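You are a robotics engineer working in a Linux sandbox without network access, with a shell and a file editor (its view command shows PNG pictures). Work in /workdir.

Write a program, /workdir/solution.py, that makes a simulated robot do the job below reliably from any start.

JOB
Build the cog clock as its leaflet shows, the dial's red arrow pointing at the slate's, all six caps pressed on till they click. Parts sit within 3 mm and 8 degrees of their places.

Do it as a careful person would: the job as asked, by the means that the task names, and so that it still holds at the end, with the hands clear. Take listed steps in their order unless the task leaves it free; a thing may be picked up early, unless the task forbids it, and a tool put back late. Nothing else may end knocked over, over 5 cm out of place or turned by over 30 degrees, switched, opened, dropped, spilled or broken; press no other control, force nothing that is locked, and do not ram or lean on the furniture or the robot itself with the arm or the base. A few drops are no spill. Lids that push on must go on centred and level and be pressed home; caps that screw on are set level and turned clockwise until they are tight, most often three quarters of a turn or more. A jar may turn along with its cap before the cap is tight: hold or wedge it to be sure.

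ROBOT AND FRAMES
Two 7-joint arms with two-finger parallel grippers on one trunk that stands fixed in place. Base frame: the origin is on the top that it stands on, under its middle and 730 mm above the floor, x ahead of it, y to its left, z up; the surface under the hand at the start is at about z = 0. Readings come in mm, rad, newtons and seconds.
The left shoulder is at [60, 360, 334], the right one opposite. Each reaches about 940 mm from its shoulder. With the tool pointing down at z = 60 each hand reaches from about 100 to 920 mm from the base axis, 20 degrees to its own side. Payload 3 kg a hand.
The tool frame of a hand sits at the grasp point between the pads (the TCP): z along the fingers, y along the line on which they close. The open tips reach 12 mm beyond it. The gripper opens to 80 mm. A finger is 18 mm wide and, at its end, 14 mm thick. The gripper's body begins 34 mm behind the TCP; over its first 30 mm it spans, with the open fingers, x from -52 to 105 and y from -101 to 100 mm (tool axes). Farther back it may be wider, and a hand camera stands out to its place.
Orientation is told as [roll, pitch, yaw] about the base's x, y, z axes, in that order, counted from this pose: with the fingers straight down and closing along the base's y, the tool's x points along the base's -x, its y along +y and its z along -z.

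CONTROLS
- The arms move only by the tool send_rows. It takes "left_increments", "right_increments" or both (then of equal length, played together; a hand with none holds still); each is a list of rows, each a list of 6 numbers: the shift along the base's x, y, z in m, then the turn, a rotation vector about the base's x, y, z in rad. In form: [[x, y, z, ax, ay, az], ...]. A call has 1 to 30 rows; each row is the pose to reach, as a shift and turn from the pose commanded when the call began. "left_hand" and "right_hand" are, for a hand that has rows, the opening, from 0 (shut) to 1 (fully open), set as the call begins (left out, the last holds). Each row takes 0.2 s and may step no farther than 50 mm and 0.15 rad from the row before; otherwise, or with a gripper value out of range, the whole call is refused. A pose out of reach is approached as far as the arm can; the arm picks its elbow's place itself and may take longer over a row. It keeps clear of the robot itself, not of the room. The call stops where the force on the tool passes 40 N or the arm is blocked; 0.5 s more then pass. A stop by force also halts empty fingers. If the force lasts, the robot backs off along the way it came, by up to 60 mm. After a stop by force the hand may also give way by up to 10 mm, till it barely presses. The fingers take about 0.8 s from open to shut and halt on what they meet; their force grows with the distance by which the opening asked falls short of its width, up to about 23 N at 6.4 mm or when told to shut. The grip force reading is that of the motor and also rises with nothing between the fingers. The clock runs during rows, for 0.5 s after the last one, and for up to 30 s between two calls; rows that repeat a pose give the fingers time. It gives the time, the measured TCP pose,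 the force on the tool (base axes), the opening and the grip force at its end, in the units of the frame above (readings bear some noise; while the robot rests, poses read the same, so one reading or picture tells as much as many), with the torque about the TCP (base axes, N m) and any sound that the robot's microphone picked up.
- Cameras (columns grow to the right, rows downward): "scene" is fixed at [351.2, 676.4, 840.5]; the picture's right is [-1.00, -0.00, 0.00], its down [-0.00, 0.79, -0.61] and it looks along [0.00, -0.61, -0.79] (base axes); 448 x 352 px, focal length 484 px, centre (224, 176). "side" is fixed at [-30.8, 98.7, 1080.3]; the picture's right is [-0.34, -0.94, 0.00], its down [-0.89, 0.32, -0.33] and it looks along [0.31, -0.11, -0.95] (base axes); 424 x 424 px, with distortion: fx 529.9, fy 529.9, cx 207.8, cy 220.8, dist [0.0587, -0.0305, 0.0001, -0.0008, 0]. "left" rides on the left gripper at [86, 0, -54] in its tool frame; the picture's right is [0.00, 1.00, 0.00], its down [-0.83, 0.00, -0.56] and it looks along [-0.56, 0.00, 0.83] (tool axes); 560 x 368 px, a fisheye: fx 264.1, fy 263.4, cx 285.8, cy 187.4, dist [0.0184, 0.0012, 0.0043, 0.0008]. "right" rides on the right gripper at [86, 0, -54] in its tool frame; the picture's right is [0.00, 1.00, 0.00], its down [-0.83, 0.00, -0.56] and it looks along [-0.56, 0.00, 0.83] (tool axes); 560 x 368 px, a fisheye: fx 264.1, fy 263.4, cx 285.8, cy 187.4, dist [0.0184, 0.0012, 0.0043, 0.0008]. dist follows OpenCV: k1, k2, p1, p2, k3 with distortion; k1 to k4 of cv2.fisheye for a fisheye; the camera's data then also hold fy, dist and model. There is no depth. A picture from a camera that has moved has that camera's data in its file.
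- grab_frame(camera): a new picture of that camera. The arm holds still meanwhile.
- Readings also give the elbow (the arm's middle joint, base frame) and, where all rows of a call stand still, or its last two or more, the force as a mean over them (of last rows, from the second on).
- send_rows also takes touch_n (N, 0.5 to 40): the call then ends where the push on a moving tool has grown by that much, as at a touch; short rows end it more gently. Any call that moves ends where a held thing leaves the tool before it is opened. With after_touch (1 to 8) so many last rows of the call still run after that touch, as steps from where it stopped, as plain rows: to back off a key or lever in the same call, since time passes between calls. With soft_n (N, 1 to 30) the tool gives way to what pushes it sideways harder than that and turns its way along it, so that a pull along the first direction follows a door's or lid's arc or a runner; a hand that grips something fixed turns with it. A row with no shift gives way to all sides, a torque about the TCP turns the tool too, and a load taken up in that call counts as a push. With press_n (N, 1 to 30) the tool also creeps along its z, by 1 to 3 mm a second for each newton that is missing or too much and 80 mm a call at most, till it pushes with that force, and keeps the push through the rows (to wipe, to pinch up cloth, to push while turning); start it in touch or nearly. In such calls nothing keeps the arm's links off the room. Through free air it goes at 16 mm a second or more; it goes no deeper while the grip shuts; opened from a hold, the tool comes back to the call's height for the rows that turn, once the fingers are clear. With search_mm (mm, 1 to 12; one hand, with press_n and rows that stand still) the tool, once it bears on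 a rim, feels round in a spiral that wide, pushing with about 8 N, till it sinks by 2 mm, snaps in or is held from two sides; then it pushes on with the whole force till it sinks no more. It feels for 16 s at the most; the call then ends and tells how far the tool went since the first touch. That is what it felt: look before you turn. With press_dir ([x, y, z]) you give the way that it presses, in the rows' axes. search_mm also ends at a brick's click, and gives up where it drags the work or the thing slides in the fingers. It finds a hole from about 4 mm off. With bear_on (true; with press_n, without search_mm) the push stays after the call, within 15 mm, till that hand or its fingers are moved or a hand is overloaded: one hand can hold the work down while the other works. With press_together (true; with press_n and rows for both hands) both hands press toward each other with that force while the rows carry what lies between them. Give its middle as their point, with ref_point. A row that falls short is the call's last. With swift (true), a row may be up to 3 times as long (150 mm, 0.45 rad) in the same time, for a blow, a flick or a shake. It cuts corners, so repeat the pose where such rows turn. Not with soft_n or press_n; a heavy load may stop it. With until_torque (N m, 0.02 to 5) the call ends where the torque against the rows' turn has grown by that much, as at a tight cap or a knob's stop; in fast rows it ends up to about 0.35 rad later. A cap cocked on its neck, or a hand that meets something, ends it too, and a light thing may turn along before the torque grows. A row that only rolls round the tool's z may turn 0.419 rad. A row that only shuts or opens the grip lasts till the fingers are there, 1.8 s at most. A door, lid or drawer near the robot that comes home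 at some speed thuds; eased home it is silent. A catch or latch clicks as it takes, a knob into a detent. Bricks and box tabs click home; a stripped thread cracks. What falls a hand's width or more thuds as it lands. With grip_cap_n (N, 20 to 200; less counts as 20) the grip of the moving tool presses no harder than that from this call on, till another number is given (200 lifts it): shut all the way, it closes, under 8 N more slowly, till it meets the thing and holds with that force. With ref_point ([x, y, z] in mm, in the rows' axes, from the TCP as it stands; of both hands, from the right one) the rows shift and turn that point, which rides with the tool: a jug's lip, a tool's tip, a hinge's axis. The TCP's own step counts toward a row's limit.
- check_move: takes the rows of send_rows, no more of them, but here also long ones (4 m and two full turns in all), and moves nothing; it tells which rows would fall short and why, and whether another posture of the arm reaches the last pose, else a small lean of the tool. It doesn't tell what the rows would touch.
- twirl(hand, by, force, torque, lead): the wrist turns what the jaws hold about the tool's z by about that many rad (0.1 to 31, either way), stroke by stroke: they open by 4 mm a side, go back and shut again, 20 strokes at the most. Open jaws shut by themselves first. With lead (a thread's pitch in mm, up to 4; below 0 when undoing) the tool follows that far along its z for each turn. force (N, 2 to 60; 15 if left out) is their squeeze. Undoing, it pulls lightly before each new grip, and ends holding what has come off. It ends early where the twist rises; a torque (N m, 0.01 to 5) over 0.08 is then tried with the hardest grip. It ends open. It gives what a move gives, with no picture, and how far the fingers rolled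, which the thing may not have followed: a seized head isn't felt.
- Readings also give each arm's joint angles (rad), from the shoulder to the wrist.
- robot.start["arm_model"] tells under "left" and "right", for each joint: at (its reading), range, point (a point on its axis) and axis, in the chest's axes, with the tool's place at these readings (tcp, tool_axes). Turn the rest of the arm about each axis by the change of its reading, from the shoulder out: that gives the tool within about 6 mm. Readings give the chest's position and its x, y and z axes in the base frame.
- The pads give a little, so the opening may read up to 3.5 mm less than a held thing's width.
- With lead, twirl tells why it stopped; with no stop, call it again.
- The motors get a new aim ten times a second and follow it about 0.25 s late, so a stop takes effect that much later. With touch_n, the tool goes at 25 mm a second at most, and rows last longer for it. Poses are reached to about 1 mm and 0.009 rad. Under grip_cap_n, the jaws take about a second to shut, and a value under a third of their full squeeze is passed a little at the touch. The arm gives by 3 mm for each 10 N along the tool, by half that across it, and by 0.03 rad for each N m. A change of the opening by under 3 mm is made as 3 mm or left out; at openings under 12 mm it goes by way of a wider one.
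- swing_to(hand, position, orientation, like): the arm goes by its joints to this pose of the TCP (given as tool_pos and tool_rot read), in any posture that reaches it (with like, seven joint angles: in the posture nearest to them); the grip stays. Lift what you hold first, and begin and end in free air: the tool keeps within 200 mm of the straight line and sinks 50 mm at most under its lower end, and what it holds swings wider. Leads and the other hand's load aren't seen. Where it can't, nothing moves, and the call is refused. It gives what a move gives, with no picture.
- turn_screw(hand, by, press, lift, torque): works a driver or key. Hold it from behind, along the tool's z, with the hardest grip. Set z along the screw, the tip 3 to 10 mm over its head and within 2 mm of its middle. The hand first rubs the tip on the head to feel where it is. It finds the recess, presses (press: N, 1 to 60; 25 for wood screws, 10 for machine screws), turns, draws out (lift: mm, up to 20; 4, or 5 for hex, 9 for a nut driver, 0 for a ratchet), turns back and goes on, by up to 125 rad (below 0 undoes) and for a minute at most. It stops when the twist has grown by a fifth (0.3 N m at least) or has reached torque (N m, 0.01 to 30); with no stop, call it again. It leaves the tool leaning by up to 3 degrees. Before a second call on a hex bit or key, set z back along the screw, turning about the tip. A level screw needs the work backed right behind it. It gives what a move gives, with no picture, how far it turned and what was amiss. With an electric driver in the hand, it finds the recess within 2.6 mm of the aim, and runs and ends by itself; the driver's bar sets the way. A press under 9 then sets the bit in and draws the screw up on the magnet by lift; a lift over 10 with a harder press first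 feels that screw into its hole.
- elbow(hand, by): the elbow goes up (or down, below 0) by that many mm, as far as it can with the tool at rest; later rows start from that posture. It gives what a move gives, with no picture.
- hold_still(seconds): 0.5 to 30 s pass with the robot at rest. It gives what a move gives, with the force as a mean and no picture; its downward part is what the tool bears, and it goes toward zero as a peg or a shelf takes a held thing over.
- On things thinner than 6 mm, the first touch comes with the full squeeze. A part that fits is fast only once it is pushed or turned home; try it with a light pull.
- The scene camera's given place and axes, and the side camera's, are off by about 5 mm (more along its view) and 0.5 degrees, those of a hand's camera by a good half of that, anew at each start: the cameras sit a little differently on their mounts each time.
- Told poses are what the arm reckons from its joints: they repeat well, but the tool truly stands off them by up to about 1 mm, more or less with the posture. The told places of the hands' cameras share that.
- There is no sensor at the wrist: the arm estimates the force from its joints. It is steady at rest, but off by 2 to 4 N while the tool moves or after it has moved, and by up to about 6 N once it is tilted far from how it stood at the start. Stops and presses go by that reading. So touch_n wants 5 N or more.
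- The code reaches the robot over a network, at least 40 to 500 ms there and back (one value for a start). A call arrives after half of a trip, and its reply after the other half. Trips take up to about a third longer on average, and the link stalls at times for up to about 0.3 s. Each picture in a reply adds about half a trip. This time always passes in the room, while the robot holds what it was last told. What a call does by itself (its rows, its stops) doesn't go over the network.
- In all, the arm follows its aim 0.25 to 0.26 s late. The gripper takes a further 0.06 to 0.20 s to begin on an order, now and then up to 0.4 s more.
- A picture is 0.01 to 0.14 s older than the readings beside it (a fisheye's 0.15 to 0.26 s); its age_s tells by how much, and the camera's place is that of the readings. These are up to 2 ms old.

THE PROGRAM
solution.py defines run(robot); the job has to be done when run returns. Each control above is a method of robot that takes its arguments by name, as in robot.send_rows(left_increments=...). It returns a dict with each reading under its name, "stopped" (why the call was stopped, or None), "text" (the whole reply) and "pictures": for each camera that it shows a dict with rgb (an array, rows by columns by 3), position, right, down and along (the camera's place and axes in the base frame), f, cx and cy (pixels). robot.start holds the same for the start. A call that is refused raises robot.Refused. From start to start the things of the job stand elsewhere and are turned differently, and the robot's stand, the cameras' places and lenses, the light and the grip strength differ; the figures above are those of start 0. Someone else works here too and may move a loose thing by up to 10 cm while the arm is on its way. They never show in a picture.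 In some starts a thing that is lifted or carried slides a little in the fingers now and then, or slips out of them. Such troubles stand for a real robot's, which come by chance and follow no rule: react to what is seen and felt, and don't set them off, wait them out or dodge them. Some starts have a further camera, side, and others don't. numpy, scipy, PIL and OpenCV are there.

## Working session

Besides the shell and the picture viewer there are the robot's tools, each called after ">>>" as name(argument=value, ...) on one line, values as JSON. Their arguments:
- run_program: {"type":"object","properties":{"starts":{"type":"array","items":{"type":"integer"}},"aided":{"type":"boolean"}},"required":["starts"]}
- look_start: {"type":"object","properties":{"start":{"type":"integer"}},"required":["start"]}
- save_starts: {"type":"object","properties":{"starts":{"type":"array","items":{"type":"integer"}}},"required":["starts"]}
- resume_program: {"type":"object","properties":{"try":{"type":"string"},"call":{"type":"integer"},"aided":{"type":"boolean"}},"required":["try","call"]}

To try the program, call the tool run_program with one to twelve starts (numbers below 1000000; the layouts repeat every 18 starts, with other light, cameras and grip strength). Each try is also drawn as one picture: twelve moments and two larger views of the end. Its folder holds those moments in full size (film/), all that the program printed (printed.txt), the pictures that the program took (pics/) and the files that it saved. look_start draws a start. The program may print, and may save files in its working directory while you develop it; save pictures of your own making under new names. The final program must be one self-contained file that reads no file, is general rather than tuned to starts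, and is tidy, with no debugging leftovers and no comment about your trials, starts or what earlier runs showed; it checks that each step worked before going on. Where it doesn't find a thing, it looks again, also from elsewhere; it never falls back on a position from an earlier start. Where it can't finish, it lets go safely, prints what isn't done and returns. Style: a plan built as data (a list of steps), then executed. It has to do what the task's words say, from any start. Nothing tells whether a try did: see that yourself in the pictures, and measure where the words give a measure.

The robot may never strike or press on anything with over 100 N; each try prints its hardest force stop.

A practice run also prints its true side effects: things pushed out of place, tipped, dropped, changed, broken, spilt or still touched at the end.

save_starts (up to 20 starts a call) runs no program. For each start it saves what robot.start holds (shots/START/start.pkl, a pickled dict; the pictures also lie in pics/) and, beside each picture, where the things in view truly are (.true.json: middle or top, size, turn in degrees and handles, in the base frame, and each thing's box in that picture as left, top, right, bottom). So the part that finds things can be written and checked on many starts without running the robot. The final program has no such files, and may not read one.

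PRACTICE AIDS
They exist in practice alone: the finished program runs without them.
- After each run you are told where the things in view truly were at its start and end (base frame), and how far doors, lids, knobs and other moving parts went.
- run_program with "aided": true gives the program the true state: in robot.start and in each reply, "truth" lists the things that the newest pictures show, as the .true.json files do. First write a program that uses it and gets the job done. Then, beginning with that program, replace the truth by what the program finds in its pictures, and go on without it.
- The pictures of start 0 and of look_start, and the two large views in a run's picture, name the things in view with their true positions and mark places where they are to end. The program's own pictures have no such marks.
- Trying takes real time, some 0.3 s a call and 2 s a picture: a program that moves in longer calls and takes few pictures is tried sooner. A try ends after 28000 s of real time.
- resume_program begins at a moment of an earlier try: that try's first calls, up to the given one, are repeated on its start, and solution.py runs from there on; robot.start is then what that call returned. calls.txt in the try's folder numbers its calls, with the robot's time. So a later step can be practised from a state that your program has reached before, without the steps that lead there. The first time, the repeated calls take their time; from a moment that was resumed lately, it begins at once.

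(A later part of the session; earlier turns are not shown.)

```bash
cd /workdir; L=runs/026_start2/log.txt; sed -n '/STEP 113/,/ELBOW/p' $L | cut -c1-190 | grep -v "slate\|touch\|load"; sed -n '/STEP 533/,/STEP 828/p' $L | cut -c1-150 | grep -v "slate\|touch\|load" | awk '{k=$3 $6 $7 $8 $9 $10; if($3=="check"){c[k]++; if(c[k]>1) next} print}' | head -24
```

```text
STEP 113 tall spacer centre t 152 cpu 16
 examine 124 p20 [283.1, 197.3, 17.0] 10 -> ('tall spacer', [282.4, 197.4, 27.0], 'e[0.4, 0.4, 0.0] tilt 0/0 ey 0.0') 1s
 take 132 tall spacer 96 ('left', 15.3, 'hub', [0.2, -0.0, 20.1], 'tilt', 12, 'yaw', -84, 'j', [0.0, 0.4, 3.0]) p21 sh0.83 d[0.5, -0.1] 2s
  TROUBLE the tall spacer can't be brought to its pin as it is held
 aside 138 [410.7, 147.6, 27.1] tilt 0
 examine 149 p23 [410.7, 147.6, 27.1] 12 -> ('tall spacer', [410.6, 147.6, 27.0], 'e[0.6, 0.6, 0.0] tilt 0/0 ey 0.0') 1s
  MOVED 153 copper wheel [342.0, 214.0, 18.0] [285.0, 223.0, 18.0] hand passed at 36.6
 take 157 tall spacer 96 ('left', 14.7, 'hub', [-0.4, 0.0, 21.1], 'tilt', 0, 'yaw', 23, 'j', [0.2, 0.0, 2.7]) p24 sh0.79 d[-0.2, -0.3] 3s
  entry 164 True nudge,brink 0 [-0.1, -0.1] at [-0.2, 0.6] depth 3.8 left
  seated 168 -0.2 
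  confirm 169 p26 sh0.73 d[0.1, -0.2, -0.5] dyaw 0.0 e[0.7, -0.1, 0.1] tilt 0/0 ey 0.0
STEP 169 middle spacer upper right t 266 cpu 74
 examine 184 p28 [178.9, 220.1, 5.0] 10 -> ('middle spacer', [179.4, 218.6, 10.8], 'e[0.5, 0.6, -1.2] tilt 23/24 ey 0.0') 2s
 take 184 middle spacer 0 None  0s
 take 196 middle spacer 1678 ('left', 14.9, 'hub', [-5.5, -0.0, 14.6], 'tilt', 35, 'yaw', -13, 'j', [0.1, 0.1, 2.9]) p29 sh0.75 d[-0.5, -0.1] 12s
 aside 201 [290.6, 347.2, 10.0] tilt 0
 examine 212 p31 [290.6, 347.2, 10.0] 12 -> ('middle spacer', [291.5, 347.4, 10.0], 'e[0.6, 0.4, 0.0] tilt 0/0 ey 0.0') 1s
 take 220 middle spacer 96 ('left', 15.3, 'hub', [0.4, 0.0, 6.5], 'tilt', 12, 'yaw', 106, 'j', [0.1, 0.3, 3.0]) p32 sh0.76 d[-0.7, 0.3] 1s
  ELBOW left 160 [433.9, -42.0, 90.4] [-1.4, -0.7, 2.2, 2.2, 1.2, 0.8, 1.2]
STEP 533 cap upper left t 745 cpu 122
 examine 553 p77 [264.1, -353.6, 17.0] 10 -> ('cap', [264.5, -352.0, 16.5], 'tilt 2') 2s
 take 565 cap 96 ('right', 14.9, 'hub', [-0.2, 0.0, 13.6], 'tilt', 27, 'yaw', 2, 'j', [0.0, -0.1, 3.0]) p78 sh0.83 d[-1.7, -0.1] 1s
  entry 574 True nudge,brink 0 [0.6, -0.4] at [0.5, 0.4] depth 4.2 right
  seated 577 0.5 
  confirm 578 p80 sh0.61 d[0.2, -0.1, 1.7] dyaw 0.0 tilt 0
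STEP 585 cap left t 814 cpu 126
 examine 606 p82 [150.3, -134.6, 5.0] 10 -> ('cap', [151.8, -134.3, 6.0], 'e[0.9, 0.7, 0.0] tilt 0/0 ey 0.0') 2s
 take 618 cap 96 ('left', 14.9, 'hub', [0.1, 0.0, 10.6], 'tilt', 12, 'yaw', -57, 'j', [0.5, 0.1, 2.2]) p83 sh0.84 d[0.2, -0.2] 1s
  entry 627 True nudge,brink 0 [0.4, -0.5] at [-0.1, -0.8] depth 4.2 left
  seated 630 1.2 
  confirm 631 p85 sh0.51 d[0.1, 0.1, 1.1] dyaw 0.0 e[0.8, 0.3, -0.1] tilt 0/0 ey 0.0
STEP 638 cap right t 883 cpu 129
 examine 653 p87 [80.4, -227.5, 5.0] 10 -> ('cap', [81.3, -226.7, 6.0], 'tilt 0') 2s
 take 653 cap 96 None  0s
 take 666 cap 3890 ('right', 14.9, 'hub', [-6.3, -0.0, 10.0], 'tilt', 50, 'yaw', 42, 'j', [0.2, 0.2, 2.9]) p88 sh0.87 d[-0.5, -0.0] 17s
 aside 673 [291.8, -292.8, 18.0] tilt 0
 examine 680 p90 [291.8, -292.8, 18.0] 12 -> ('cap', [291.7, -293.1, 18.0], 'tilt 0') 1s
 take 688 cap 96 ('right', 14.7, 'hub', [0.6, -0.0, 10.4], 'tilt', 12, 'yaw', 76, 'j', [0.1, 0.0, 3.0]) p91 sh0.56 d[-0.7, 0.1] 1s
  TROUBLE the cap can't be brought to its pin as it is held
 aside 694 [352.2, -272.2, 18.0] tilt 0
 examine 705 p93 [352.2, -272.2, 18.0] 12 -> ('cap', [352.9, -272.7, 18.0], 'tilt 0') 1s
 take 717 cap 96 ('right', 14.7, 'hub', [0.4, -0.0, 10.8], 'tilt', 12, 'yaw', 59, 'j', [0.2, -0.3, 2.8]) p94 sh0.55 d[-0.6, 0.1] 1s
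  entry 726 True nudge,brink 0 [-0.2, -0.2] at [1.1, 0.2] depth 4.5 right
```

```bash
cd /workdir && wc -l dev/src/*.py && ls runs | tail -20 && cat dev/src/60_room.py
```

```text
  126 dev/src/10_geometry.py
   78 dev/src/20_shapes.py
  136 dev/src/25_catalogue.py
  290 dev/src/30_vision.py
  184 dev/src/40_linkage.py
  253 dev/src/50_scene.py
   65 dev/src/55_recognition.py
  175 dev/src/60_room.py
   90 dev/src/65_grasps.py
  128 dev/src/70_robot.py
  143 dev/src/75_handler.py
  234 dev/src/80_builder.py
   38 dev/src/90_plan.py
 1940 total
018_start11
018_start3
018_start8
019_start1
019_start3
020_start1
021_start17
021_start4
021_start8
021_start9
022_start4
023_start4
023_start9
024_start4
025_start4
025_start9
026_start0
026_start10
026_start12
026_start2
# ---------------------------------------------------------------- keeping clear

ALOFT = 160.0
OPENING = 27
SLACK = 0.02
GATES = {side: Pose([410, 200 * sign, 230], TOOL_DOWN) for side, sign in SIDES.items()}
PARKED = {side: Pose([340, 390 * sign, 430], TOOL_DOWN) for side, sign in SIDES.items()}


def hand_boxes(opening, berth=0.0):
    """The fingers and the body of the hand, the body widened by the berth."""
    return np.array(finger_boxes(opening) + [(low - berth * (X + Y), high + berth * (X + Y)) for low, high in BODY_BOXES])


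def boxes_gaps(boxes, points):
    """How far each point lies outside all of the boxes."""
    beyond = np.maximum(boxes[:, 0] - points[:, None], points[:, None] - boxes[:, 1])
    return (np.linalg.norm(np.maximum(beyond, 0), axis=-1) + np.minimum(beyond.max(axis=-1), 0)).min(axis=1)


def box_points(boxes, spacing):
    """Points along the edges of boxes."""
    points = []
    for low, high in boxes:
        lattice = np.array(list(product(*(np.linspace(a, b, int((b - a) / spacing) + 2) for a, b in zip(low, high)))))
        points.append(lattice[((lattice == low) | (lattice == high)).sum(axis=1) >= 2])
    return np.vstack(points)


@cache
def hand_points(opening):
    return box_points(hand_boxes(opening), 45)


def placed(poses, points):
    """The points as each of the poses carries them."""
    return np.einsum("nij,kj->nki", [pose.rot for pose in poses], points) + np.array([pose.pos for pose in poses])[:, None]


def solids_gap(solids, points):
    return np.min([solid.distance(pose.inv @ points) for solid, pose in solids], axis=0)


def outline_points(pose, half):
    corners = np.c_[half * [[1, 1], [-1, 1], [-1, -1], [1, -1]], [0] * 4]
    return pose @ np.vstack([np.linspace(a, b, int(np.linalg.norm(b - a) / 6)) for a, b in zip(corners, np.roll(corners, 1, axis=0))])


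class Room:
    """What a hand has to keep clear of: the ground, walls and leaflet, and things as points with margins."""

    def __init__(self, scene, aim=None, ignored=None):
        self.ground = scene.ground
        face = np.array([-np.sin(np.radians(LEAFLET_LEAN)), 0, np.cos(np.radians(LEAFLET_LEAN))])
        low, high = scene.leaflet_span
        leaflet = Solid([face, Z, -Y, Y], [6 * face, LEAFLET_TOP * Z, (low - 10) * Y, (high + 10) * Y])
        walls = [Solid([Y], [scene.table_low[1] * Y]), Solid([-X], [scene.table_high[0] * X])]
        self.solids = [(leaflet, scene.leaflet)] + [(wall, scene.board) for wall in walls]
        pins = np.vstack([np.linspace([x, y, 0], [x, y, height], height // 4) for x, y, height in PINS.values()])
        clouds = [(outline_points(scene.board, scene.board_half + 1), 0), (outline_points(scene.slate, SLATE_HALF + 1), 0),
                  (scene.slate @ (pins - 2.5 * Z), 2.5), *((part.hull, 0) for part in scene.built),
                  *((thing.hull, 0 if thing is aim else 1.5) for thing in scene.loose if thing is not ignored)]
        self.points = np.vstack([points for points, _ in clouds])
        self.margins = np.concatenate([[margin] * len(points) for points, margin in clouds])

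    def floor_gaps(self, poses, points):
        """For each pose: how far the points that it carries stay above the ground."""
        points = placed(poses, points)
        return (points[..., 2] - self.ground(points, 1.5)).min(axis=1)

    def wall_gaps(self, poses, balls):
        """For each pose: how far the hand and the balls of the arm stay from the walls and the leaflet; fingers may come nearer."""
        hand = (solids_gap(self.solids, placed(poses, hand_points(80))) + 12 * (hand_points(80)[:, 2] > -30)).min(axis=1)
        return np.minimum(hand, (solids_gap(self.solids, balls) - Linkage.RADII).min(axis=1))

    def thing_gap(self, pose, boxes, frame=Pose(), limit=25.0):
        """How far boxes, given in a frame on the tool, stay from the things."""
        points = (pose @ frame).inv @ self.points
        near = np.all((points > boxes[:, 0].min(axis=0) - limit) & (points < boxes[:, 1].max(axis=0) + limit), axis=1)
        return (boxes_gaps(boxes, points[near]) - self.margins[near]).min(initial=limit)

    def gap(self, poses, opening, load=None):
        """How far the hand, and the load in it, stay from the ground and the things in all of these poses."""
        gaps = [self.floor_gaps(poses, hand_points(opening)).min()] + [self.thing_gap(pose, hand_boxes(opening, 4)) for pose in poses]
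        if load:
            box = np.array([[load.kind.hull.min(axis=0), load.kind.hull.max(axis=0)]])
            gaps += [self.floor_gaps(poses, load.hull[::5]).min()] + [self.thing_gap(pose, box, load.pose) for pose in poses]
        return min(gaps)

    def clear_way(self, poses, opening, margin, _arm=None):
        """The poses if the hand keeps the margin in all of them, else None."""
        return poses if all(self.gap([pose], opening) > margin for pose in reversed(poses)) else None

    def can_slide(self, part, shift):
        """Whether a small part can slide so far and come no nearer to a thing or an edge."""
        gaps = [np.linalg.norm((self.points - part.middle - share * shift)[:, :2], axis=1).min() for share in np.linspace(0, 1, 6)]
        return min(gaps) >= min(gaps[0], part.kind.hub + 6)

    def passable(self, arm, way):
        """Whether the hand, its load and the arm keep clear of the room on this way."""
        return (self.wall_gaps(way, arm.linkage.balls(arm.linkage.solve(way)[0])).min() > 4
                and self.gap([way[0], *in_steps(way[0], way, 12, 6)], round(arm.opening), arm.load) > 8)


def body_gaps(arm, poses, postures):
    """For each pose: how much room the hand and the arm have to spare from the post, the pedestals and the other shoulder.

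    Round each pedestal the robot keeps a berth of its own for the hand.
    """
    hand, balls = placed(poses, hand_points(OPENING)), arm.linkage.balls(postures)
    points, radii = np.hstack([hand, balls]), np.r_[[0] * hand.shape[1], Linkage.RADII]
    shoulder = np.linalg.norm(np.maximum(np.abs(points - arm.linkage.points[0] * [1, -1, 1]) - 70 * Y, 0), axis=2) - 58
    berth = np.hypot(hand[..., 0] - 60, np.abs(hand[..., 1]) - 360) - np.interp(hand[..., 2], (10, 45, 150, 200), (88, 101, 101, 90))
    return np.hstack([np.minimum(solids_gap(POST, points), shoulder) - radii - 14, berth, 2 * solids_gap(PEDESTALS, hand) - 14,
                      solids_gap(PEDESTALS, balls[:, 4:]) - Linkage.RADII[4:]]).min(axis=1)


def within_reach(arm, way, postures=None):
    """Whether the joints can follow the way, and it comes no nearer to their limits or the robot's body than it has to.

    With its elbow joint at the limit, the arm would swing the elbow far out to get on.
    """
    postures, slack = arm.linkage.solve(way) if postures is None else (postures, arm.linkage.slack(postures))
    gaps = body_gaps(arm, way, postures)
    return slack.min() >= np.clip(slack[0] - 0.003, 0, SLACK) and gaps.min() > min(5, gaps[0], gaps[-1]) - 2


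def strain(arm, room, poses):
    """For each pose: a cost that grows as the arm nears its limits, the robot or the walls; infinite past them."""
    postures, slack = arm.linkage.solve(poses)
    body, walls = body_gaps(arm, poses, postures), room.wall_gaps(poses, arm.linkage.balls(postures))
    cost = 120 * np.maximum(0.28 - slack, 0) + np.maximum(20 - body, 0) + 6 * np.maximum(4 - body, 0) + np.maximum(30 - walls, 0)
    return np.where((slack > SLACK) & (body > -8) & (walls > 8), cost, np.inf)


def between(*postures):
    """The postures passed while the joints go evenly from one to the next."""
    return np.vstack([np.linspace(a, b, int(np.abs(b - a).max() / 0.1) + 2) for a, b in zip(postures, postures[1:])])


def crossings(arm, goal):
    """Ways to the goal as the joints would swing: directly, with both ends drawn away from the robot, and by the middle."""
    leave, enter = (pose.shifted(X * max(0, 300 - pose.pos[0])) for pose in (arm.aim, goal))
    end, first, last, middle = arm.linkage.solve([goal, leave, enter, Pose([400, 100 * SIDES[arm.side], 220], TOOL_DOWN)])[0]
    first[6] = arm.posture[6] + wrap(first[6] - arm.posture[6], 2 * np.pi)
    middle[6] = (first[6] + last[6]) / 2
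    for start, via, finish in (arm.aim, [arm.posture, end], goal), (leave, [first, last], enter), (leave, [first, middle, last], enter):
        yield [arm.aim, *in_steps(arm.aim, [start, *arm.linkage.poses(between(*via))[1:-1], finish, goal], 50, 10)]


def low_ways(arm, room, goal):
    """Free ways to the goal, each as low as it can be: up to some height, by a ramp or straight, across, and down."""
    for across, slope in product(crossings(arm, goal), (0.5, 100)):
        run = np.cumsum([0] + [np.linalg.norm((b.pos - a.pos)[:2]) for a, b in zip(across, across[1:])])
        line = np.linspace(arm.aim.pos[2], goal.pos[2], len(across))
        ceiling = 15 + np.minimum(line[0] + slope * (run + 3), line[-1] + slope * (run[-1] - run + 3))
        for floor in [0] + [height for height in (50, 70, 90, 110, 130, 160, 200, 260) if height > line.min()]:
            way = [Pose([*pose.pos[:2], z], pose.rot) for pose, z in zip(across, np.minimum(np.maximum(line, floor), ceiling))]
            if within_reach(arm, way) and (room is None or room.passable(arm, way)):
                yield way
                break


def ways_up(arm, room, pose):
    """Free ways from the pose up into open air, where the arm can swing."""
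    climb = max(ALOFT - pose.pos[2], 0)
    tops = [pose.shifted(share * (GATES[arm.side].pos - pose.pos) * (X + Y) + climb * Z) for share in (0, 0.2, 0.4, 0.6, 0.8)]
    *postures, gate = arm.linkage.solve([*tops, GATES[arm.side]])[0]
    blocked = [not within_reach(arm, arm.linkage.poses(onward), onward) for onward in (between(top, gate) for top in postures)]
    costs = strain(arm, room, tops) + 2 * np.arange(len(tops)) + 200 * np.array(blocked)
    for i, rise in product(np.argsort(costs), (15, 45, ALOFT)):
        start, corner = (pose.shifted(min(height, climb) * Z) for height in (15, rise))
        way = [start, *in_steps(start, [corner, tops[i]], 40, 10)]
        if np.isfinite(costs[i]) and (i or rise == 15) and within_reach(arm, way) and room.passable(arm, way):
            yield way
```

```bash
cd /workdir && cat dev/src/65_grasps.py dev/src/70_robot.py
```

```text
# ---------------------------------------------------------------- ways to hold a part

OFFSETS = (0, -13, 13, -26, 26)
LEANS = (-34, -30, -22, -12, 0, 15, 30, 40, 46, 50, 53, 56)
PITCH_RANGE = (-33, 52)
UNSTEADY = 1000


@cache
def hub_places(kind, pitch, sideways):
    """Places between the pads for the middle of the hub, at this pitch of the tool to its axis, as (cost, place)."""
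    line = np.linspace(-kind.core, kind.core, 41) @ tool_rot(0, pitch)
    places = []
    for x, z in product((-6, -3, 0, 3, 6) if sideways else (0,), np.arange(-3.5, 23, 1.5 if sideways else 1)):
        points = line + [x, 0, z]
        covered = (np.abs(points[:, 0]) < 8.5) & (np.abs(points[:, 2] - 3) < 9)
        length = covered.mean() * kind.height
        if length > 3.5:
            places.append((2 * max(0, 7 - length) + 0.5 * abs(x) + 0.2 * np.linalg.norm(line[covered].mean(axis=0)), np.array([x, 0, z])))
    return sorted(places, key=lambda entry: entry[0])


def approaches(part, pitches, aligned, spacing=15):
    """Spins about the part's axis, and pitches to it, for fingers that close across the hub about level.

    The given pitches count from the part's axis if aligned, else from the vertical.
    """
    down = part.pose.rot.T @ -Z
    for spin in bearing(down) + np.arange(0, 360, spacing):
        x, y, z = turn(Z, -spin) @ down
        if abs(y) < 0.52:
            yield from ((spin, round(pitch + (not aligned) * np.degrees(np.arctan2(-x, -z))), pitch) for pitch in pitches)


def holds(room, part, spin, pitch, sideways):
    """Tool poses with the hub between the pads that are clear of the ground and of the part's brim, as (cost, pose)."""
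    kind, rot = part.kind, part.pose.rot @ tool_rot(spin, pitch)
    places = hub_places(kind, pitch, sideways)
    poses = [looking(part.middle, rot, place) for _, place in places]
    fingers = np.array(finger_boxes(2 * kind.hub) + finger_boxes(OPENING))
    for (cost, _), pose, floor in zip(places, poses, room.floor_gaps(poses, hand_points(OPENING))):
        if floor > 1 and boxes_gaps(fingers, (pose.inv @ part.pose) @ kind.brim).min(initial=9) > 1.2:
            yield cost + max(0, 2.4 - floor), pose


def steady_holds(room, part, spacing):
    """For each turn of the tool: the holds from which the part can be put down steadily, as nearly upright as may be."""
    for spin, pitch, lean in approaches(part, LEANS, False, spacing):
        choices = [(cost + 0.05 * abs(lean) + set_down(part.carried(pose.inv))[0], pose) for cost, pose in holds(room, part, spin, pitch, True)]
        yield [choice for choice in choices if choice[0] < UNSTEADY]


def pinches(room, part, spacing):
    """For each turn of the tool: poses from which the fingers shut on a small part anyhow, swinging it round as they may."""
    places = list(product((0, -3, 3, -6, 6), [0], (6, 8.5, 11)))
    for yaw, lean in product(range(0, 360, spacing), LEANS):
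        poses = [looking(part.middle, tool_rot(yaw, lean), place) for place in places]
        cost = 0.05 * abs(lean) + 0.3 * abs(wrap(angle(poses[0].rot[:, 1], part.pose.axis), 90))
        floors = room.floor_gaps(poses, hand_points(OPENING))
        yield [(cost + 2 * abs(x) + 0.5 * z, pose) for (x, _, z), pose, floor in zip(places, poses, floors) if floor > 1]


def opening_for(part, pose):
    """How wide the fingers have to be to come down around a hub that may lie askew, or off their middle."""
    held = part.carried(pose.inv)
    askew = abs(held.pose.axis[1])
    width = 2 * part.kind.hub * np.sqrt(max(0, 1 - askew ** 2)) + part.kind.height * askew + 2 * abs(held.middle[1])
    return round(np.clip(width + 11, OPENING, 80))


def way_in(pose, back=30):
    return [pose.shifted(-distance * pose.axis) for distance in np.linspace(back, 0, 4)]


def set_down(load):
    """The best way to put a load down on level ground at the origin, upright if it can be, as (cost, tool pose)."""
    kind, ways = load.kind, []
    pitch = np.degrees(np.arctan2(load.pose.axis[0], -load.pose.axis[2]))
    tipping = np.degrees(np.arctan2(kind.hub, kind.height / 2))
    for rest, cost in (0, 0), (90, 60), (-90, 60), (180, 0 if kind.family == "spacer" else 120):
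        lying, wanted = abs(rest) == 90, wrap(pitch + rest)
        lean = abs(wanted - np.clip(wanted, *PITCH_RANGE))
        tool = looking(np.zeros(3), tool_rot(0, np.clip(wanted, *PITCH_RANGE)), load.middle)
        height = max(-(tool @ load.hull)[:, 2].min(), 1.5 - (tool @ hand_points(OPENING))[:, 2].min())
        fall = height - (kind.hub if lying else kind.height / 2)
        steady = lean < 0.65 * (90 - tipping if lying else tipping) and fall < 5
        ways.append((cost + 0.4 * lean + 3 * fall + UNSTEADY * (not steady), tool.shifted(height * Z)))
    return min(ways, key=lambda way: way[0])


# ---------------------------------------------------------------- moving about

# Where each camera goes to survey the table: its position, and the tool's yaw and pitch.
SURVEY = {"left": [((420, 280, 330), 0, 34), ((420, 20, 300), 0, 34), ((330, 60, 260), -46, 26), ((190, 150, 330), -90, 34)],
          "right": [((420, -330, 330), 0, 34), ((420, -90, 300), 0, 34), ((330, -100, 260), 46, 26), ((190, -190, 330), 90, 34),
                    ((220, 100, 300), 90, 26)]}


class Robot:
    """Both arms, with the scene that they work in."""

    def __init__(self, robot):
        self.arms = [Arm(robot, side) for side in SIDES]
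        self.scene = self.busy = None

    def room(self):
        return Room(self.scene) if self.scene else None

    def glide(self, arm, goal, then):
        """Goes to the goal by a low way."""
        for way in low_ways(arm, self.room(), goal):
            if arm.reaches([*way, goal, *then]):
                arm.follow(way[:1], way, [goal])
                return True
        return False

    def fly(self, arm, goal, then, tight=False):
        """Goes up, swings across by the joints, which also sets the elbow right, and goes down to the goal."""
        room = self.room()
        if not (rise := room and next(ways_up(arm, room, goal), None)):
            return False
        down, top = [*rise[::-1], goal], arm.linkage.solve(rise[-1:])[0][0]
        across = arm.linkage.poses(between(arm.posture, top))
        if tight and not arm.reaches([*across, *down, *then]) and arm.reaches(across):
            return False
        if not (up := next(filter(arm.reaches, islice(ways_up(arm, room, arm.aim), 6)), None)):
            return False
        arm.follow(up)
        postures = between(arm.posture, top)
        across = arm.linkage.poses(postures)
        direct = within_reach(arm, across, postures) and room.passable(arm, across)
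        if (direct or arm.swing_to(GATES[arm.side])) and arm.swing_to(down[0]) and arm.reaches([*down, *then]):
            arm.retreat = rise if tight else []
            arm.follow(down[:-1], [goal])
            return True
        return False

    def travel(self, arm, goal, then=()):
        """Takes the hand to the goal, if there is a way there and on through the later poses. Tells whether there was."""
        if self.busy is not arm:
            self.park()
            self.busy = arm
            arm.swing_to(GATES[arm.side])
        if retreat := [pose for pose in arm.retreat if pose.pos[2] > arm.aim.pos[2]]:
            arm.move(retreat)
        arm.retreat, ends = [], [goal, *then]
        if body_gaps(arm, ends, arm.linkage.solve(ends)[0]).min() < 12:
            return self.fly(arm, goal, then, tight=True)
        low = arm.load or arm.aim.near(goal, 90, 30)
        return any(go(arm, goal, then) for go in ((self.glide, self.fly) if low else (self.fly, self.glide)))

    def park(self):
        """Takes the busy arm out of the other's way."""
        if arm := self.busy:
            if not (self.travel(arm, GATES[arm.side]) and arm.swing_to(PARKED[arm.side])):
                raise Trouble(f"the {arm.side} arm finds no way back")
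            self.busy = None

    def draw_back(self):
        """Brings the open hands up and away from wherever they stood."""
        for arm in self.arms:
            arm.move([Pose([min(arm.pose.pos[0], 450), arm.pose.pos[1], max(arm.pose.pos[2], 330)], arm.pose.rot)], **{arm.side + "_hand": 1})
            arm.swing_to(PARKED[arm.side])

    def go_to_best(self, options, arms):
        """Starts on the cheapest option that an arm can follow, and returns the arm and the option's poses.

        An option is (cost, pose, plan): the pose is about where it ends, and plan(arm) gives its poses or None.
        """
        room, ends, ranked = self.room(), [pose for _, pose, _ in options], []
        for arm in arms if options else ():
            detour = [0.03 * arm.aim.gap(end)[1] if arm is self.busy else 8 for end in ends]
            astray = [0.05 * max(0, 100 - SIDES[arm.side] * end.pos[1]) for end in ends]
            costs = strain(arm, room, ends) + detour + astray + [cost for cost, _, _ in options]
            ranked += [(cost, plan, arm) for cost, (_, _, plan) in zip(costs, options) if np.isfinite(cost)]
        ranked.sort(key=lambda entry: entry[0])
        if ranked:
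            least, _, first = ranked[0]
            ranked.sort(key=lambda entry: ((entry[0] - least) // 30, entry[2] is not first))
        plans = ((arm, plan(arm)) for _, plan, arm in ranked)
        sound = ((arm, poses) for arm, poses in plans if poses and np.isfinite(strain(arm, room, [*poses, poses[-1].shifted(25 * Z)])).all())
        for arm, poses in islice(sound, 60):
            if self.travel(arm, poses[0], poses[1:]):
                return arm, poses
        return None, None

    def survey(self):
        """Pictures of the whole table."""
        views = []
        for arm in self.arms:
            own = []
            for position, yaw, pitch in SURVEY[arm.side]:
                if self.travel(arm, looking(np.array(position), tool_rot(yaw, pitch), CAMERA_MOUNT.pos)):
                    own.append(arm.look())
            if own and not self.scene:
                arm.board_tint = commonest_tint(np.vstack([view.board_tint() for view in own]))
                for view in own:
                    view.tint -= arm.board_tint
            views += own
        return views

    def close_look(self, point, earlier=()):
        """A picture of the point from close by, and from another side than the earlier ones."""
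        room, blockers, options = self.room(), self.scene.blockers(), []
        for yaw, pitch, (cost, at) in product(range(0, 360, 20), (0, 25, 48), [(0, (10, 0, 62)), (8, (60, 0, 80)), (20, (40, 0, 135))]):
            pose = looking(point, tool_rot(yaw, pitch), at)
            eye = pose @ CAMERA_MOUNT.pos
            alike = sum(max(0, 50 - angle(eye - point, view.pose.pos - point)) for view in earlier)
            hidden = sum(solid.hides(frame.inv @ (point + np.c_[circle(9, 6), [-3] * 6]), frame.inv @ eye).mean() for solid, frame in blockers[:10])
            options.append((cost + 0.15 * pitch + alike + 40 * hidden, pose, partial(room.clear_way, [pose], 80, 10)))
        arm, _ = self.go_to_best(options, self.arms)
        if not arm:
            raise Trouble("no hand can look there")
        if arm.opening < 60:
            arm.grip(80)
        return arm.look()
```

```bash
cd /workdir && cat dev/src/75_handler.py dev/src/80_builder.py dev/src/90_plan.py
```

```text
# ---------------------------------------------------------------- finding, taking and putting down


class Handler(Robot):
    """Finds loose parts, takes them up and puts them down elsewhere."""

    def take_stock(self):
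        views = self.survey()
        self.scene = scene = self.scene or Scene(views)
        if not scene.find_slate(views) and not scene.slate:
            self.scene = None
            raise Trouble("the slate is not in sight")
        scene.stale = False
        on_slate = [thing for thing in scene.loose if rectangle_distance(scene.slate, SLATE_HALF, thing.middle) < 0]
        scene.loose = on_slate + scene.spots(views, Grid(scene.board, scene.table_low, scene.table_high, 2.0))

    def examine(self, spot, kinds):
        """Looks at a spot from two sides, and notes the part that is there or that none is."""
        first = self.close_look(spot.middle)
        views = [first, self.close_look(spot.middle, [first])]
        part = recognise(self.scene, kinds, spot, views)
        self.scene.loose.remove(spot)
        if part:
            apart = [np.linalg.norm((part.hull - thing.middle)[:, :2], axis=1).min() > 4 for thing in self.scene.loose]
            self.scene.loose = [*compress(self.scene.loose, apart), part]
        return part

    def find(self, kind):
        """A part of this kind: among what is known, after a new survey, at every other spot, or on the slate."""
        for round_ in range(4):
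            if not self.scene or self.scene.stale or round_ in (1, 2):
                self.take_stock()
            for x, y in product((-78, 0, 78), (-42, 42)) if round_ == 3 else ():
                self.scene.expect(Part(kind, self.scene.slate @ Pose([x, y, 0])), spread=42)
            near = self.busy.aim.pos if self.busy else self.scene.slate.pos
            for thing in sorted(self.scene.loose, key=lambda t: (isinstance(t, Spot), np.linalg.norm(t.middle - near) - 1000 * t.weight)):
                if thing in self.scene.loose and (kind in thing.kinds or round_ == 2):
                    part = thing if isinstance(thing, Part) else self.examine(thing, list(dict.fromkeys([kind, *thing.kinds])))
                    if part and part.kind is kind:
                        return part
        raise Stuck(f"no {kind.name} is to be found")

    def grasps_to_shift(self, part, grips):
        """Options of taking the part by these grips so that it can be put down elsewhere.

        Where the hand can't get over a small part, the fingers open wide, and one of them sweeps it to the middle.
        """
        def plan(poses, _arm):
            for pose in poses:
                opening = opening_for(part, pose)
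                if (room.clear_way(way_in(pose), opening, 1) and solids_gap(ROBOT_BLOCKERS, pose @ hand_points(opening)).min() > 2
                        and all(rest.gap([pose], narrower) > 1 for narrower in range(OPENING, opening, 13))):
                    return way_in(pose)
            return None

        room, rest = Room(self.scene, part), Room(self.scene, ignored=part)
        hemmed_in = part.kind in SMALL and solids_gap(ROBOT_BLOCKERS, part.middle) < 120
        for choices in filter(None, grips(room, part, 5 if hemmed_in else 15)):
            for offset in OFFSETS if hemmed_in else [0]:
                ranked = sorted(choices, key=lambda choice: choice[0] + bool(offset) * choice[1].pos[2])[:10]
                sweep = offset * ranked[0][1].rot[:, 1]
                if rest.can_slide(part, sweep):
                    poses = [pose.shifted(sweep) for _, pose in ranked]
                    yield ranked[0][0] + 5 * abs(offset) ** 0.5, poses[0], partial(plan, poses)

    def take(self, part, options):
        """Takes the part up by the best of the options. Returns the arm that holds it, or None if none will do."""
        arm, way = self.go_to_best(list(options), self.arms)
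        if not arm:
            return None
        kind, scene, opening = part.kind, self.scene, opening_for(part, way[-1])
        arm.grip(opening)
        fit = part_fit(kind, part.pose, [arm.look()], freedom([3 * X, 3 * Y], [2 * Z]), scene.blockers(), play=0).seek(4).refine(3, 2, 2).judge()
        self.debug_take(arm, part, fit)
        scene.loose.remove(part)
        scene.loose.append(spot := Spot([kind], part.middle, part.hull, 2.0))
        if fit.share < 0.25:
            raise Trouble(f"the {kind.name} is no longer where it was")
        part = Part(kind, fit.pose)
        way = [pose.shifted((part.middle - spot.middle) * (X + Y)) for pose in way]
        arm.move(way[:1])
        if not any(arm.move(way[-1:], stride=4, touch_n=8) or arm.pose.near(way[-1], 1.5, 3) for _ in range(2)):
            arm.move(way[:1])
            raise Trouble(f"the fingers met something on their way to the {kind.name}")
        arm.grip(0)
        held, across = part.carried(arm.pose.inv), abs(arm.opening - 2 * kind.hub + 1) < 2
        if not across and (arm.opening < SHUT or abs(held.pose.axis[1]) < 0.1 or kind in DISCS):
            arm.grip(opening)
            arm.move(way[:1])
            raise Trouble(f"the fingers did not close on the hub of the {kind.name}")
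        scene.loose.remove(spot)
        squared = swing(held.pose.axis, held.pose.axis * (X + Z if across else Y))
        arm.load = Part(kind, held.pose.turned(squared, held.middle).shifted(-held.middle * Y))
        tops = [top[2] for top in scene.slate @ list(PINS.values()) if np.linalg.norm((top - part.middle)[:2]) < kind.reach]
        arm.lift(arm.aim.pos[2] + max([25, *(top + 10 - part.pose.pos[2] for top in tops)]))
        return arm

    def free_places(self, kind, near):
        """Points on level ground with room around them for a part and for the fingers, as (cost, point)."""
        scene = self.scene
        points = Grid(scene.board, scene.table_low, scene.table_high, 20.0).points.reshape(-1, 3)
        points[:, 2] = scene.ground(points)
        around = points[:, None] + np.c_[circle(kind.reach + 30, 12), np.zeros(12)]
        points = points[np.all(scene.open_ground(around) & (scene.ground(around) == around[..., 2]), axis=1)]
        things = self.room().points
        space = np.array([np.linalg.norm((things - point)[:, :2], axis=1).min() for point in points]) - kind.reach
        costs = 0.02 * np.linalg.norm(points - near, axis=1) + 0.5 * np.maximum(60 - space, 0) + 0.2 * np.maximum(np.abs(points[:, 0] - 390) - 110, 0)
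        return [(costs[i], points[i]) for i in np.argsort(costs)[:40] if space[i] > 15]

    def put_aside(self, arm):
        """Puts the load down at a free place, upright if it can be."""
        room, load, (_, tool) = self.room(), arm.load, set_down(arm.load)
        options = []
        for (cost, point), yaw in product(self.free_places(load.kind, arm.aim.pos), range(0, 360, 30)):
            end = Pose(point, turn(Z, yaw)) @ tool
            options.append((cost, end, partial(room.clear_way, [end.shifted(25 * Z), end], OPENING, 1)))
        _, way = self.go_to_best(options, [arm])
        if not way:
            raise Trouble(f"there is no place to put the {load.kind.name} down")
        arm.sink(way[-1].pos[2] - 0.5, 7, 2.5)
        self.scene.expect(load.carried(arm.pose), spread=12)
        arm.let_go(OPENING + 8)
        arm.move([way_in(arm.aim.shifted(10 * Z), 35)[0]], stride=12)

    def shift(self, part):
        """Puts the part at a free place. Tells whether a hand could get at it."""
        for grips in (steady_holds, pinches) if part.kind in SMALL else (steady_holds,):
            if arm := self.take(part, self.grasps_to_shift(part, grips)):
                self.put_aside(arm)
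                return True
        return False

    def make_room(self, part):
        """Clears away the nearest neighbour of the part that a hand can get at."""
        def distance(thing):
            return np.linalg.norm(thing.hull - part.middle, axis=1).min()

        for thing in sorted(self.scene.loose, key=distance):
            if thing is not part and thing in self.scene.loose and distance(thing) < 140:
                neighbour = thing if isinstance(thing, Part) else self.examine(thing, thing.kinds)
                if not neighbour or self.shift(neighbour):
                    return
        raise Stuck(f"no hand can get at the {part.kind.name}")
# ---------------------------------------------------------------- building

HOVER = 8.0

# From one picture a pin's distance is less sure than its direction, so further tries go nearer and farther by so many mm.
NUDGES = (0, -1, 1, 0, -2, 2, -3, 3)


@dataclass(frozen=True)
class Step:
    """A part, the pin that it goes on, and its turn from the slate's arrow, anticlockwise in degrees."""
    part: str
    pin: str
    yaw: float = 0.0

    @property
    def kind(self):
        return KINDS[self.part]


class Builder(Handler):
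    """Puts parts on their pins."""

    def place_of(self, step):
        """The step's part at its place, in the slate's frame."""
        x, y, _ = PINS[step.pin]
        below = sum(part.kind.height for part in self.scene.seated if np.hypot(*(part.pose.pos[:2] - (x, y))) < 1)
        return Part(step.kind, Pose([x, y, below], turn(Z, step.yaw)))

    def depth_of(self, step):
        """How far the step's part goes down its pin."""
        return PINS[step.pin][2] - self.place_of(step).pose.pos[2]

    def seatings(self, step, load):
        """The tool's ways down the pin with this load, one for each turn at which the part looks the same."""
        place = self.scene.slate @ self.place_of(step).pose
        ends = [place @ Pose(rot=turn(Z, yaw)) @ load.pose.inv for yaw in np.arange(0, 360, step.kind.period or 15)]
        return [[end.shifted(Z * (self.depth_of(step) + HOVER)), end] for end in ends]

    def can_seat(self, arm, room, step, load):
        ways = self.seatings(step, load)
        costs = strain(arm, room, [way[-1] for way in ways])
        return any(cost < 25 and room.clear_way(way, OPENING, 1.5) for cost, way in zip(costs, ways))

    def grasps_to_seat(self, part, step):
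        """Options of taking the part so that it can go straight onto its pin."""
        def plan(choices, arm):
            ways = (room.clear_way(way_in(pose), OPENING, 1) for _, pose in choices)
            return next((way for way in ways if way and self.can_seat(arm, room, step, part.carried(way[-1].inv))), None)

        room = Room(self.scene, part)
        if part.pose.tilt < (30 if part.kind in DISCS else 6):
            for spin, pitch, _ in approaches(part, (0, 12, -12, 25), aligned=True):
                if choices := sorted(holds(room, part, spin, pitch, sideways=False), key=lambda choice: choice[0]):
                    yield choices[0][0] + 0.6 * abs(pitch), choices[0][1], partial(plan, choices)

    def check_load(self, arm, view, knocked):
        """Sees how the load sits in the fingers: as it was gripped, or slid, or tipped."""
        kind, tool = arm.load.kind, view.tool
        pose, (x, y, z) = tool @ arm.load.pose, tool.rot.T
        spin = [3 * pose.axis] if kind.period else []
        firm = part_fit(kind, pose, [view], freedom([2 * x, 0.5 * y, 0.4 * z], [0.5 * y, *spin]), play=0).refine(5, 4, 3, 2, 2).judge()
        tips = (-14, 0, 14) if firm.share < (0.5 if knocked else 0.28) else (0,)
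        guesses = [pose.turned(turn(y, degrees), tool.pos + 8 * z).shifted(-sunk * Z) for degrees in tips for sunk in (0, 3)]
        ways = freedom([3 * x, 0.5 * y, 3 * z], [(0.5 + 0.7 * max(tips)) * y, *spin])
        slid = best_fit([part_fit(kind, guess, [view], ways, play=0, doubt=0.06) for guess in guesses], 6, 5, 4, 3, 2, 2)
        fit = slid if slid.net > firm.net + 12 else firm
        self.debug_load(arm, view, firm, slid, fit)
        if fit.share > 0.2:
            arm.load = Part(kind, tool.inv @ fit.pose)

    def check_slate(self, view, part):
        """The slate's pose as this view has it, with the part in front. Its place on the board is brought up to date."""
        scene = self.scene
        blockers = [(solid, other.pose) for other in [*scene.built, part] for solid in other.kind.shape.solids]
        rough = best_fit([Fit(SLATE, scene.slate.turned(turn(Z, yaw)), [view], FLAT, blockers).seek(8) for yaw in (-2, 0, 2)], 6, 4, 3)
        fit = Fit(SLATE, rough.pose, [view], freedom([3 * X, 3 * Y, Z], [0.4 * X, 0.4 * Y, Z]), blockers).refine(4, 3, 2, 2).judge()
        self.debug_slate(view, fit)
        if fit.share < 0.3:
            scene.stale = True
            raise Trouble("the slate is no longer where it was")
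        scene.slate = Pose([*fit.pose.pos[:2], SLATE_TOP], turn(Z, fit.pose.yaw))
        return fit.pose

    def take_aim(self, arm, step, knocked):
        """Lines the load up over its pin by eye. Returns the tool's pose at the foot of the pin."""
        for _ in range(3):
            view = arm.look()
            self.check_load(arm, view, knocked)
            sight = self.check_slate(view, arm.load.carried(view.tool)) @ PINS[step.pin] - view.pose.pos
            top = self.scene.slate @ PINS[step.pin]
            error = view.pose.pos + sight * (top - view.pose.pos)[2] / sight[2] - top
            above, end = (pose.shifted(error) for pose in min(self.seatings(step, arm.load), key=lambda way: arm.aim.gap(way[0])[1]))
            if self.room().gap([end], OPENING) < -0.5:
                raise Trouble(f"the {step.part} has slid too far in the fingers")
            if arm.aim.near(above, 5, 4):
                break
            arm.follow([above])
        return end

    def seat(self, arm, step):
        """Threads the load onto its pin, lowers it and lets go. Returns how far above its place it was let go."""
        room = self.room()
        options = [(cost, way[-1], partial(room.clear_way, way, OPENING, margin))
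                   for margin, cost in ((1.5, 0), (0, 30)) for way in self.seatings(step, arm.load)]
        if not self.go_to_best(options, [arm])[0]:
            raise Trouble(f"the {step.part} can't be brought to its pin as it is held")
        for misses, nudge in enumerate(NUDGES):
            end = self.take_aim(arm, step, knocked=misses > 0)
            brink = end.pos[2] + self.depth_of(step)
            arm.settle(Pose([*(end.pos + nudge * end.rot[:, 0])[:2], brink + 3], end.rot))
            self.debug_brink(arm, end, nudge)
            entered = any(arm.sink(brink - 4.5, 10, 0.6) < 1.2 for _ in range(2))
            self.debug_entry(arm, end, brink, entered)
            if entered:
                break
            arm.load = arm.load.carried(Pose(max(0, arm.pose.pos[2] - brink) * -Z @ arm.pose.rot))
            arm.lift(max(brink, arm.pose.pos[2]) + HOVER)
        else:
            raise Trouble(f"the {step.part} does not go onto its pin")
        for _ in range(2):
            if arm.pose.pos[2] > end.pos[2] + 5:
                arm.sink(end.pos[2] + 3, 12, 3)
        short = arm.sink(end.pos[2] - 1, 8, 0.6) - 1
        arm.let_go(OPENING)
        arm.lift(brink + HOVER + 10)
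        return short

    def press_home(self, cap):
        """Presses on a cap with the shut fingers, harder each time, till it clicks."""
        room, options = Room(self.scene, cap), []
        for yaw, pitch in product(range(0, 360, 15), (0, 10)):
            pose = looking(cap.pose @ (cap.kind.height * Z), tool_rot(yaw, pitch), (0, 0, 12))
            options.append((pitch, pose, partial(room.clear_way, [pose.shifted(25 * Z), pose.shifted(4 * Z)], OPENING, 1)))
        arm, way = self.go_to_best(options, [self.busy])
        if arm:
            arm.grip(0)
            arm.follow(way)
            for force in (20, 28, 35):
                if CLICK not in arm.sounds:
                    arm.sink(way[-1].pos[2] - 18, force, 0.8)
            arm.lift(way[0].pos[2])
            arm.grip(OPENING)

    def inspect(self, part, view, raised):
        """How well the view shows the part on its pin, and by how many mm too high and degrees turned it sits."""
        scene, kind = self.scene, part.kind
        place = scene.slate.inv @ part.pose
        seen = self.check_slate(view, part) @ place
        ways = freedom([0.4 * X, 0.4 * Y, 3 * Z], [8 * Z] if kind.period else [])
        guesses = [seen.shifted(height * Z) for height in np.arange(0, max(raised, 0) + 2, 4)]
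        fit = best_fit([part_fit(kind, guess, [view], ways, scene.blockers(), play=0) for guess in guesses], 6, 4, 3, 2, 2)
        self.debug_confirm(kind, view, seen, fit)
        return fit.share, (fit.pose.pos - seen.pos)[2], wrap(fit.pose.yaw - seen.yaw)

    def confirm(self, arm, step, raised):
        """Sees that the part sits at its place, and that a cap has clicked."""
        scene, place, is_cap = self.scene, self.place_of(step), step.kind.family == "cap"
        scene.loose.append(part := place.carried(scene.slate))
        if not (is_cap and CLICK in arm.sounds):
            view = arm.look()
            share, high, turned = self.inspect(part, view, raised)
            if share < 0.3:
                share, high, turned = max((share, high, turned), self.inspect(part, self.close_look(part.middle, [view]), raised))
            if share < 0.2:
                scene.loose.remove(part)
                scene.expect(part, spread=35)
                raise Trouble(f"the {step.part} is not on its pin")
            part.pose = (scene.slate @ place.pose).turned(turn(Z, turned)).shifted(max(high, 0) * Z)
            if not is_cap and (high > 2 or abs(turned) > 5):
                raise Trouble(f"the {step.part} does not sit right")
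        for _ in range(2):
            if is_cap and not self.clicked():
                self.press_home(part)
        if is_cap and not self.clicked():
            raise Stuck(f"the cap on the {step.pin} pin does not click")
        scene.loose.remove(part)
        scene.seated.append(place)

    def clicked(self):
        return any(CLICK in arm.sounds for arm in self.arms)

    def clear_hand(self):
        """Lifts the busy hand, and puts down what it holds."""
        if arm := self.busy:
            arm.lift(arm.aim.pos[2] + 20)
            if arm.load:
                self.put_aside(arm)

    def attempt(self, step):
        """Seats the step's part, or first puts it where it can be taken for that. Tells whether it is seated."""
        part = self.find(step.kind)
        if arm := self.take(part, self.grasps_to_seat(part, step)):
            for other in self.arms:
                other.sounds = ""
            self.confirm(arm, step, self.seat(arm, step))
            return True
        if not self.shift(part):
            self.make_room(part)
        return False

    def carry_out(self, step):
        troubled = False
        for _ in range(14):
            try:
                if troubled:
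                    self.clear_hand()
                troubled = False
                if self.attempt(step):
                    return
            except Trouble as trouble:
                print(f"{step.part}: {trouble}"); log("  TROUBLE", trouble)
                troubled = True
                if isinstance(trouble, Slip):
                    self.scene.expect(trouble.part, spread=40)
        raise Stuck(f"the {step.part} could not be put on the {step.pin} pin")

    def lay_down(self):
        """Lowers a load that found no free place till it rests on what is below, and lets go of it."""
        if (arm := self.busy) and arm.load:
            height = arm.aim.pos[2]
            arm.sink(0, 7, 2.5)
            arm.let_go(OPENING)
            arm.lift(height)

    def retire(self):
        """Leaves the hands empty and clear of the work."""
        for action in (self.clear_hand, self.lay_down, self.park):
            try:
                action()
            except Trouble as trouble:
                print(f"While leaving: {trouble}.")


# ---------------------------------------------------------------- the leaflet's steps

PLAN = [
    Step("big steel wheel", "lower right"),
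    Step("big brass wheel", "upper left"),
    Step("tall spacer", "centre"),
    Step("middle spacer", "upper right"),
    Step("short spacer", "left"),
    Step("short spacer", "right"),
    Step("teal wheel", "right"),
    Step("copper wheel", "left"),
    Step("small brass wheel", "upper right"),
    Step("cap", "lower right"),
    Step("cap", "upper left"),
    Step("cap", "left"),
    Step("cap", "right"),
    Step("cap", "upper right"),
    Step("dial", "centre"),
    Step("hour hand", "centre", 57.5),
    Step("minute hand", "centre", -60),
    Step("cap", "centre"),
]


def run(robot):
    builder, undone = Builder(robot), list(PLAN)
    try:
        builder.draw_back()
        while undone:
            builder.carry_out(undone[0])
            del undone[0]
    except (Stuck, Trouble) as reason:
        print(f"Stopping: {reason}.")
    builder.retire()
    for step in undone:
        print(f"Not done: the {step.part} on the {step.pin} pin.")
    if not undone:
        print("The clock is built.")
```

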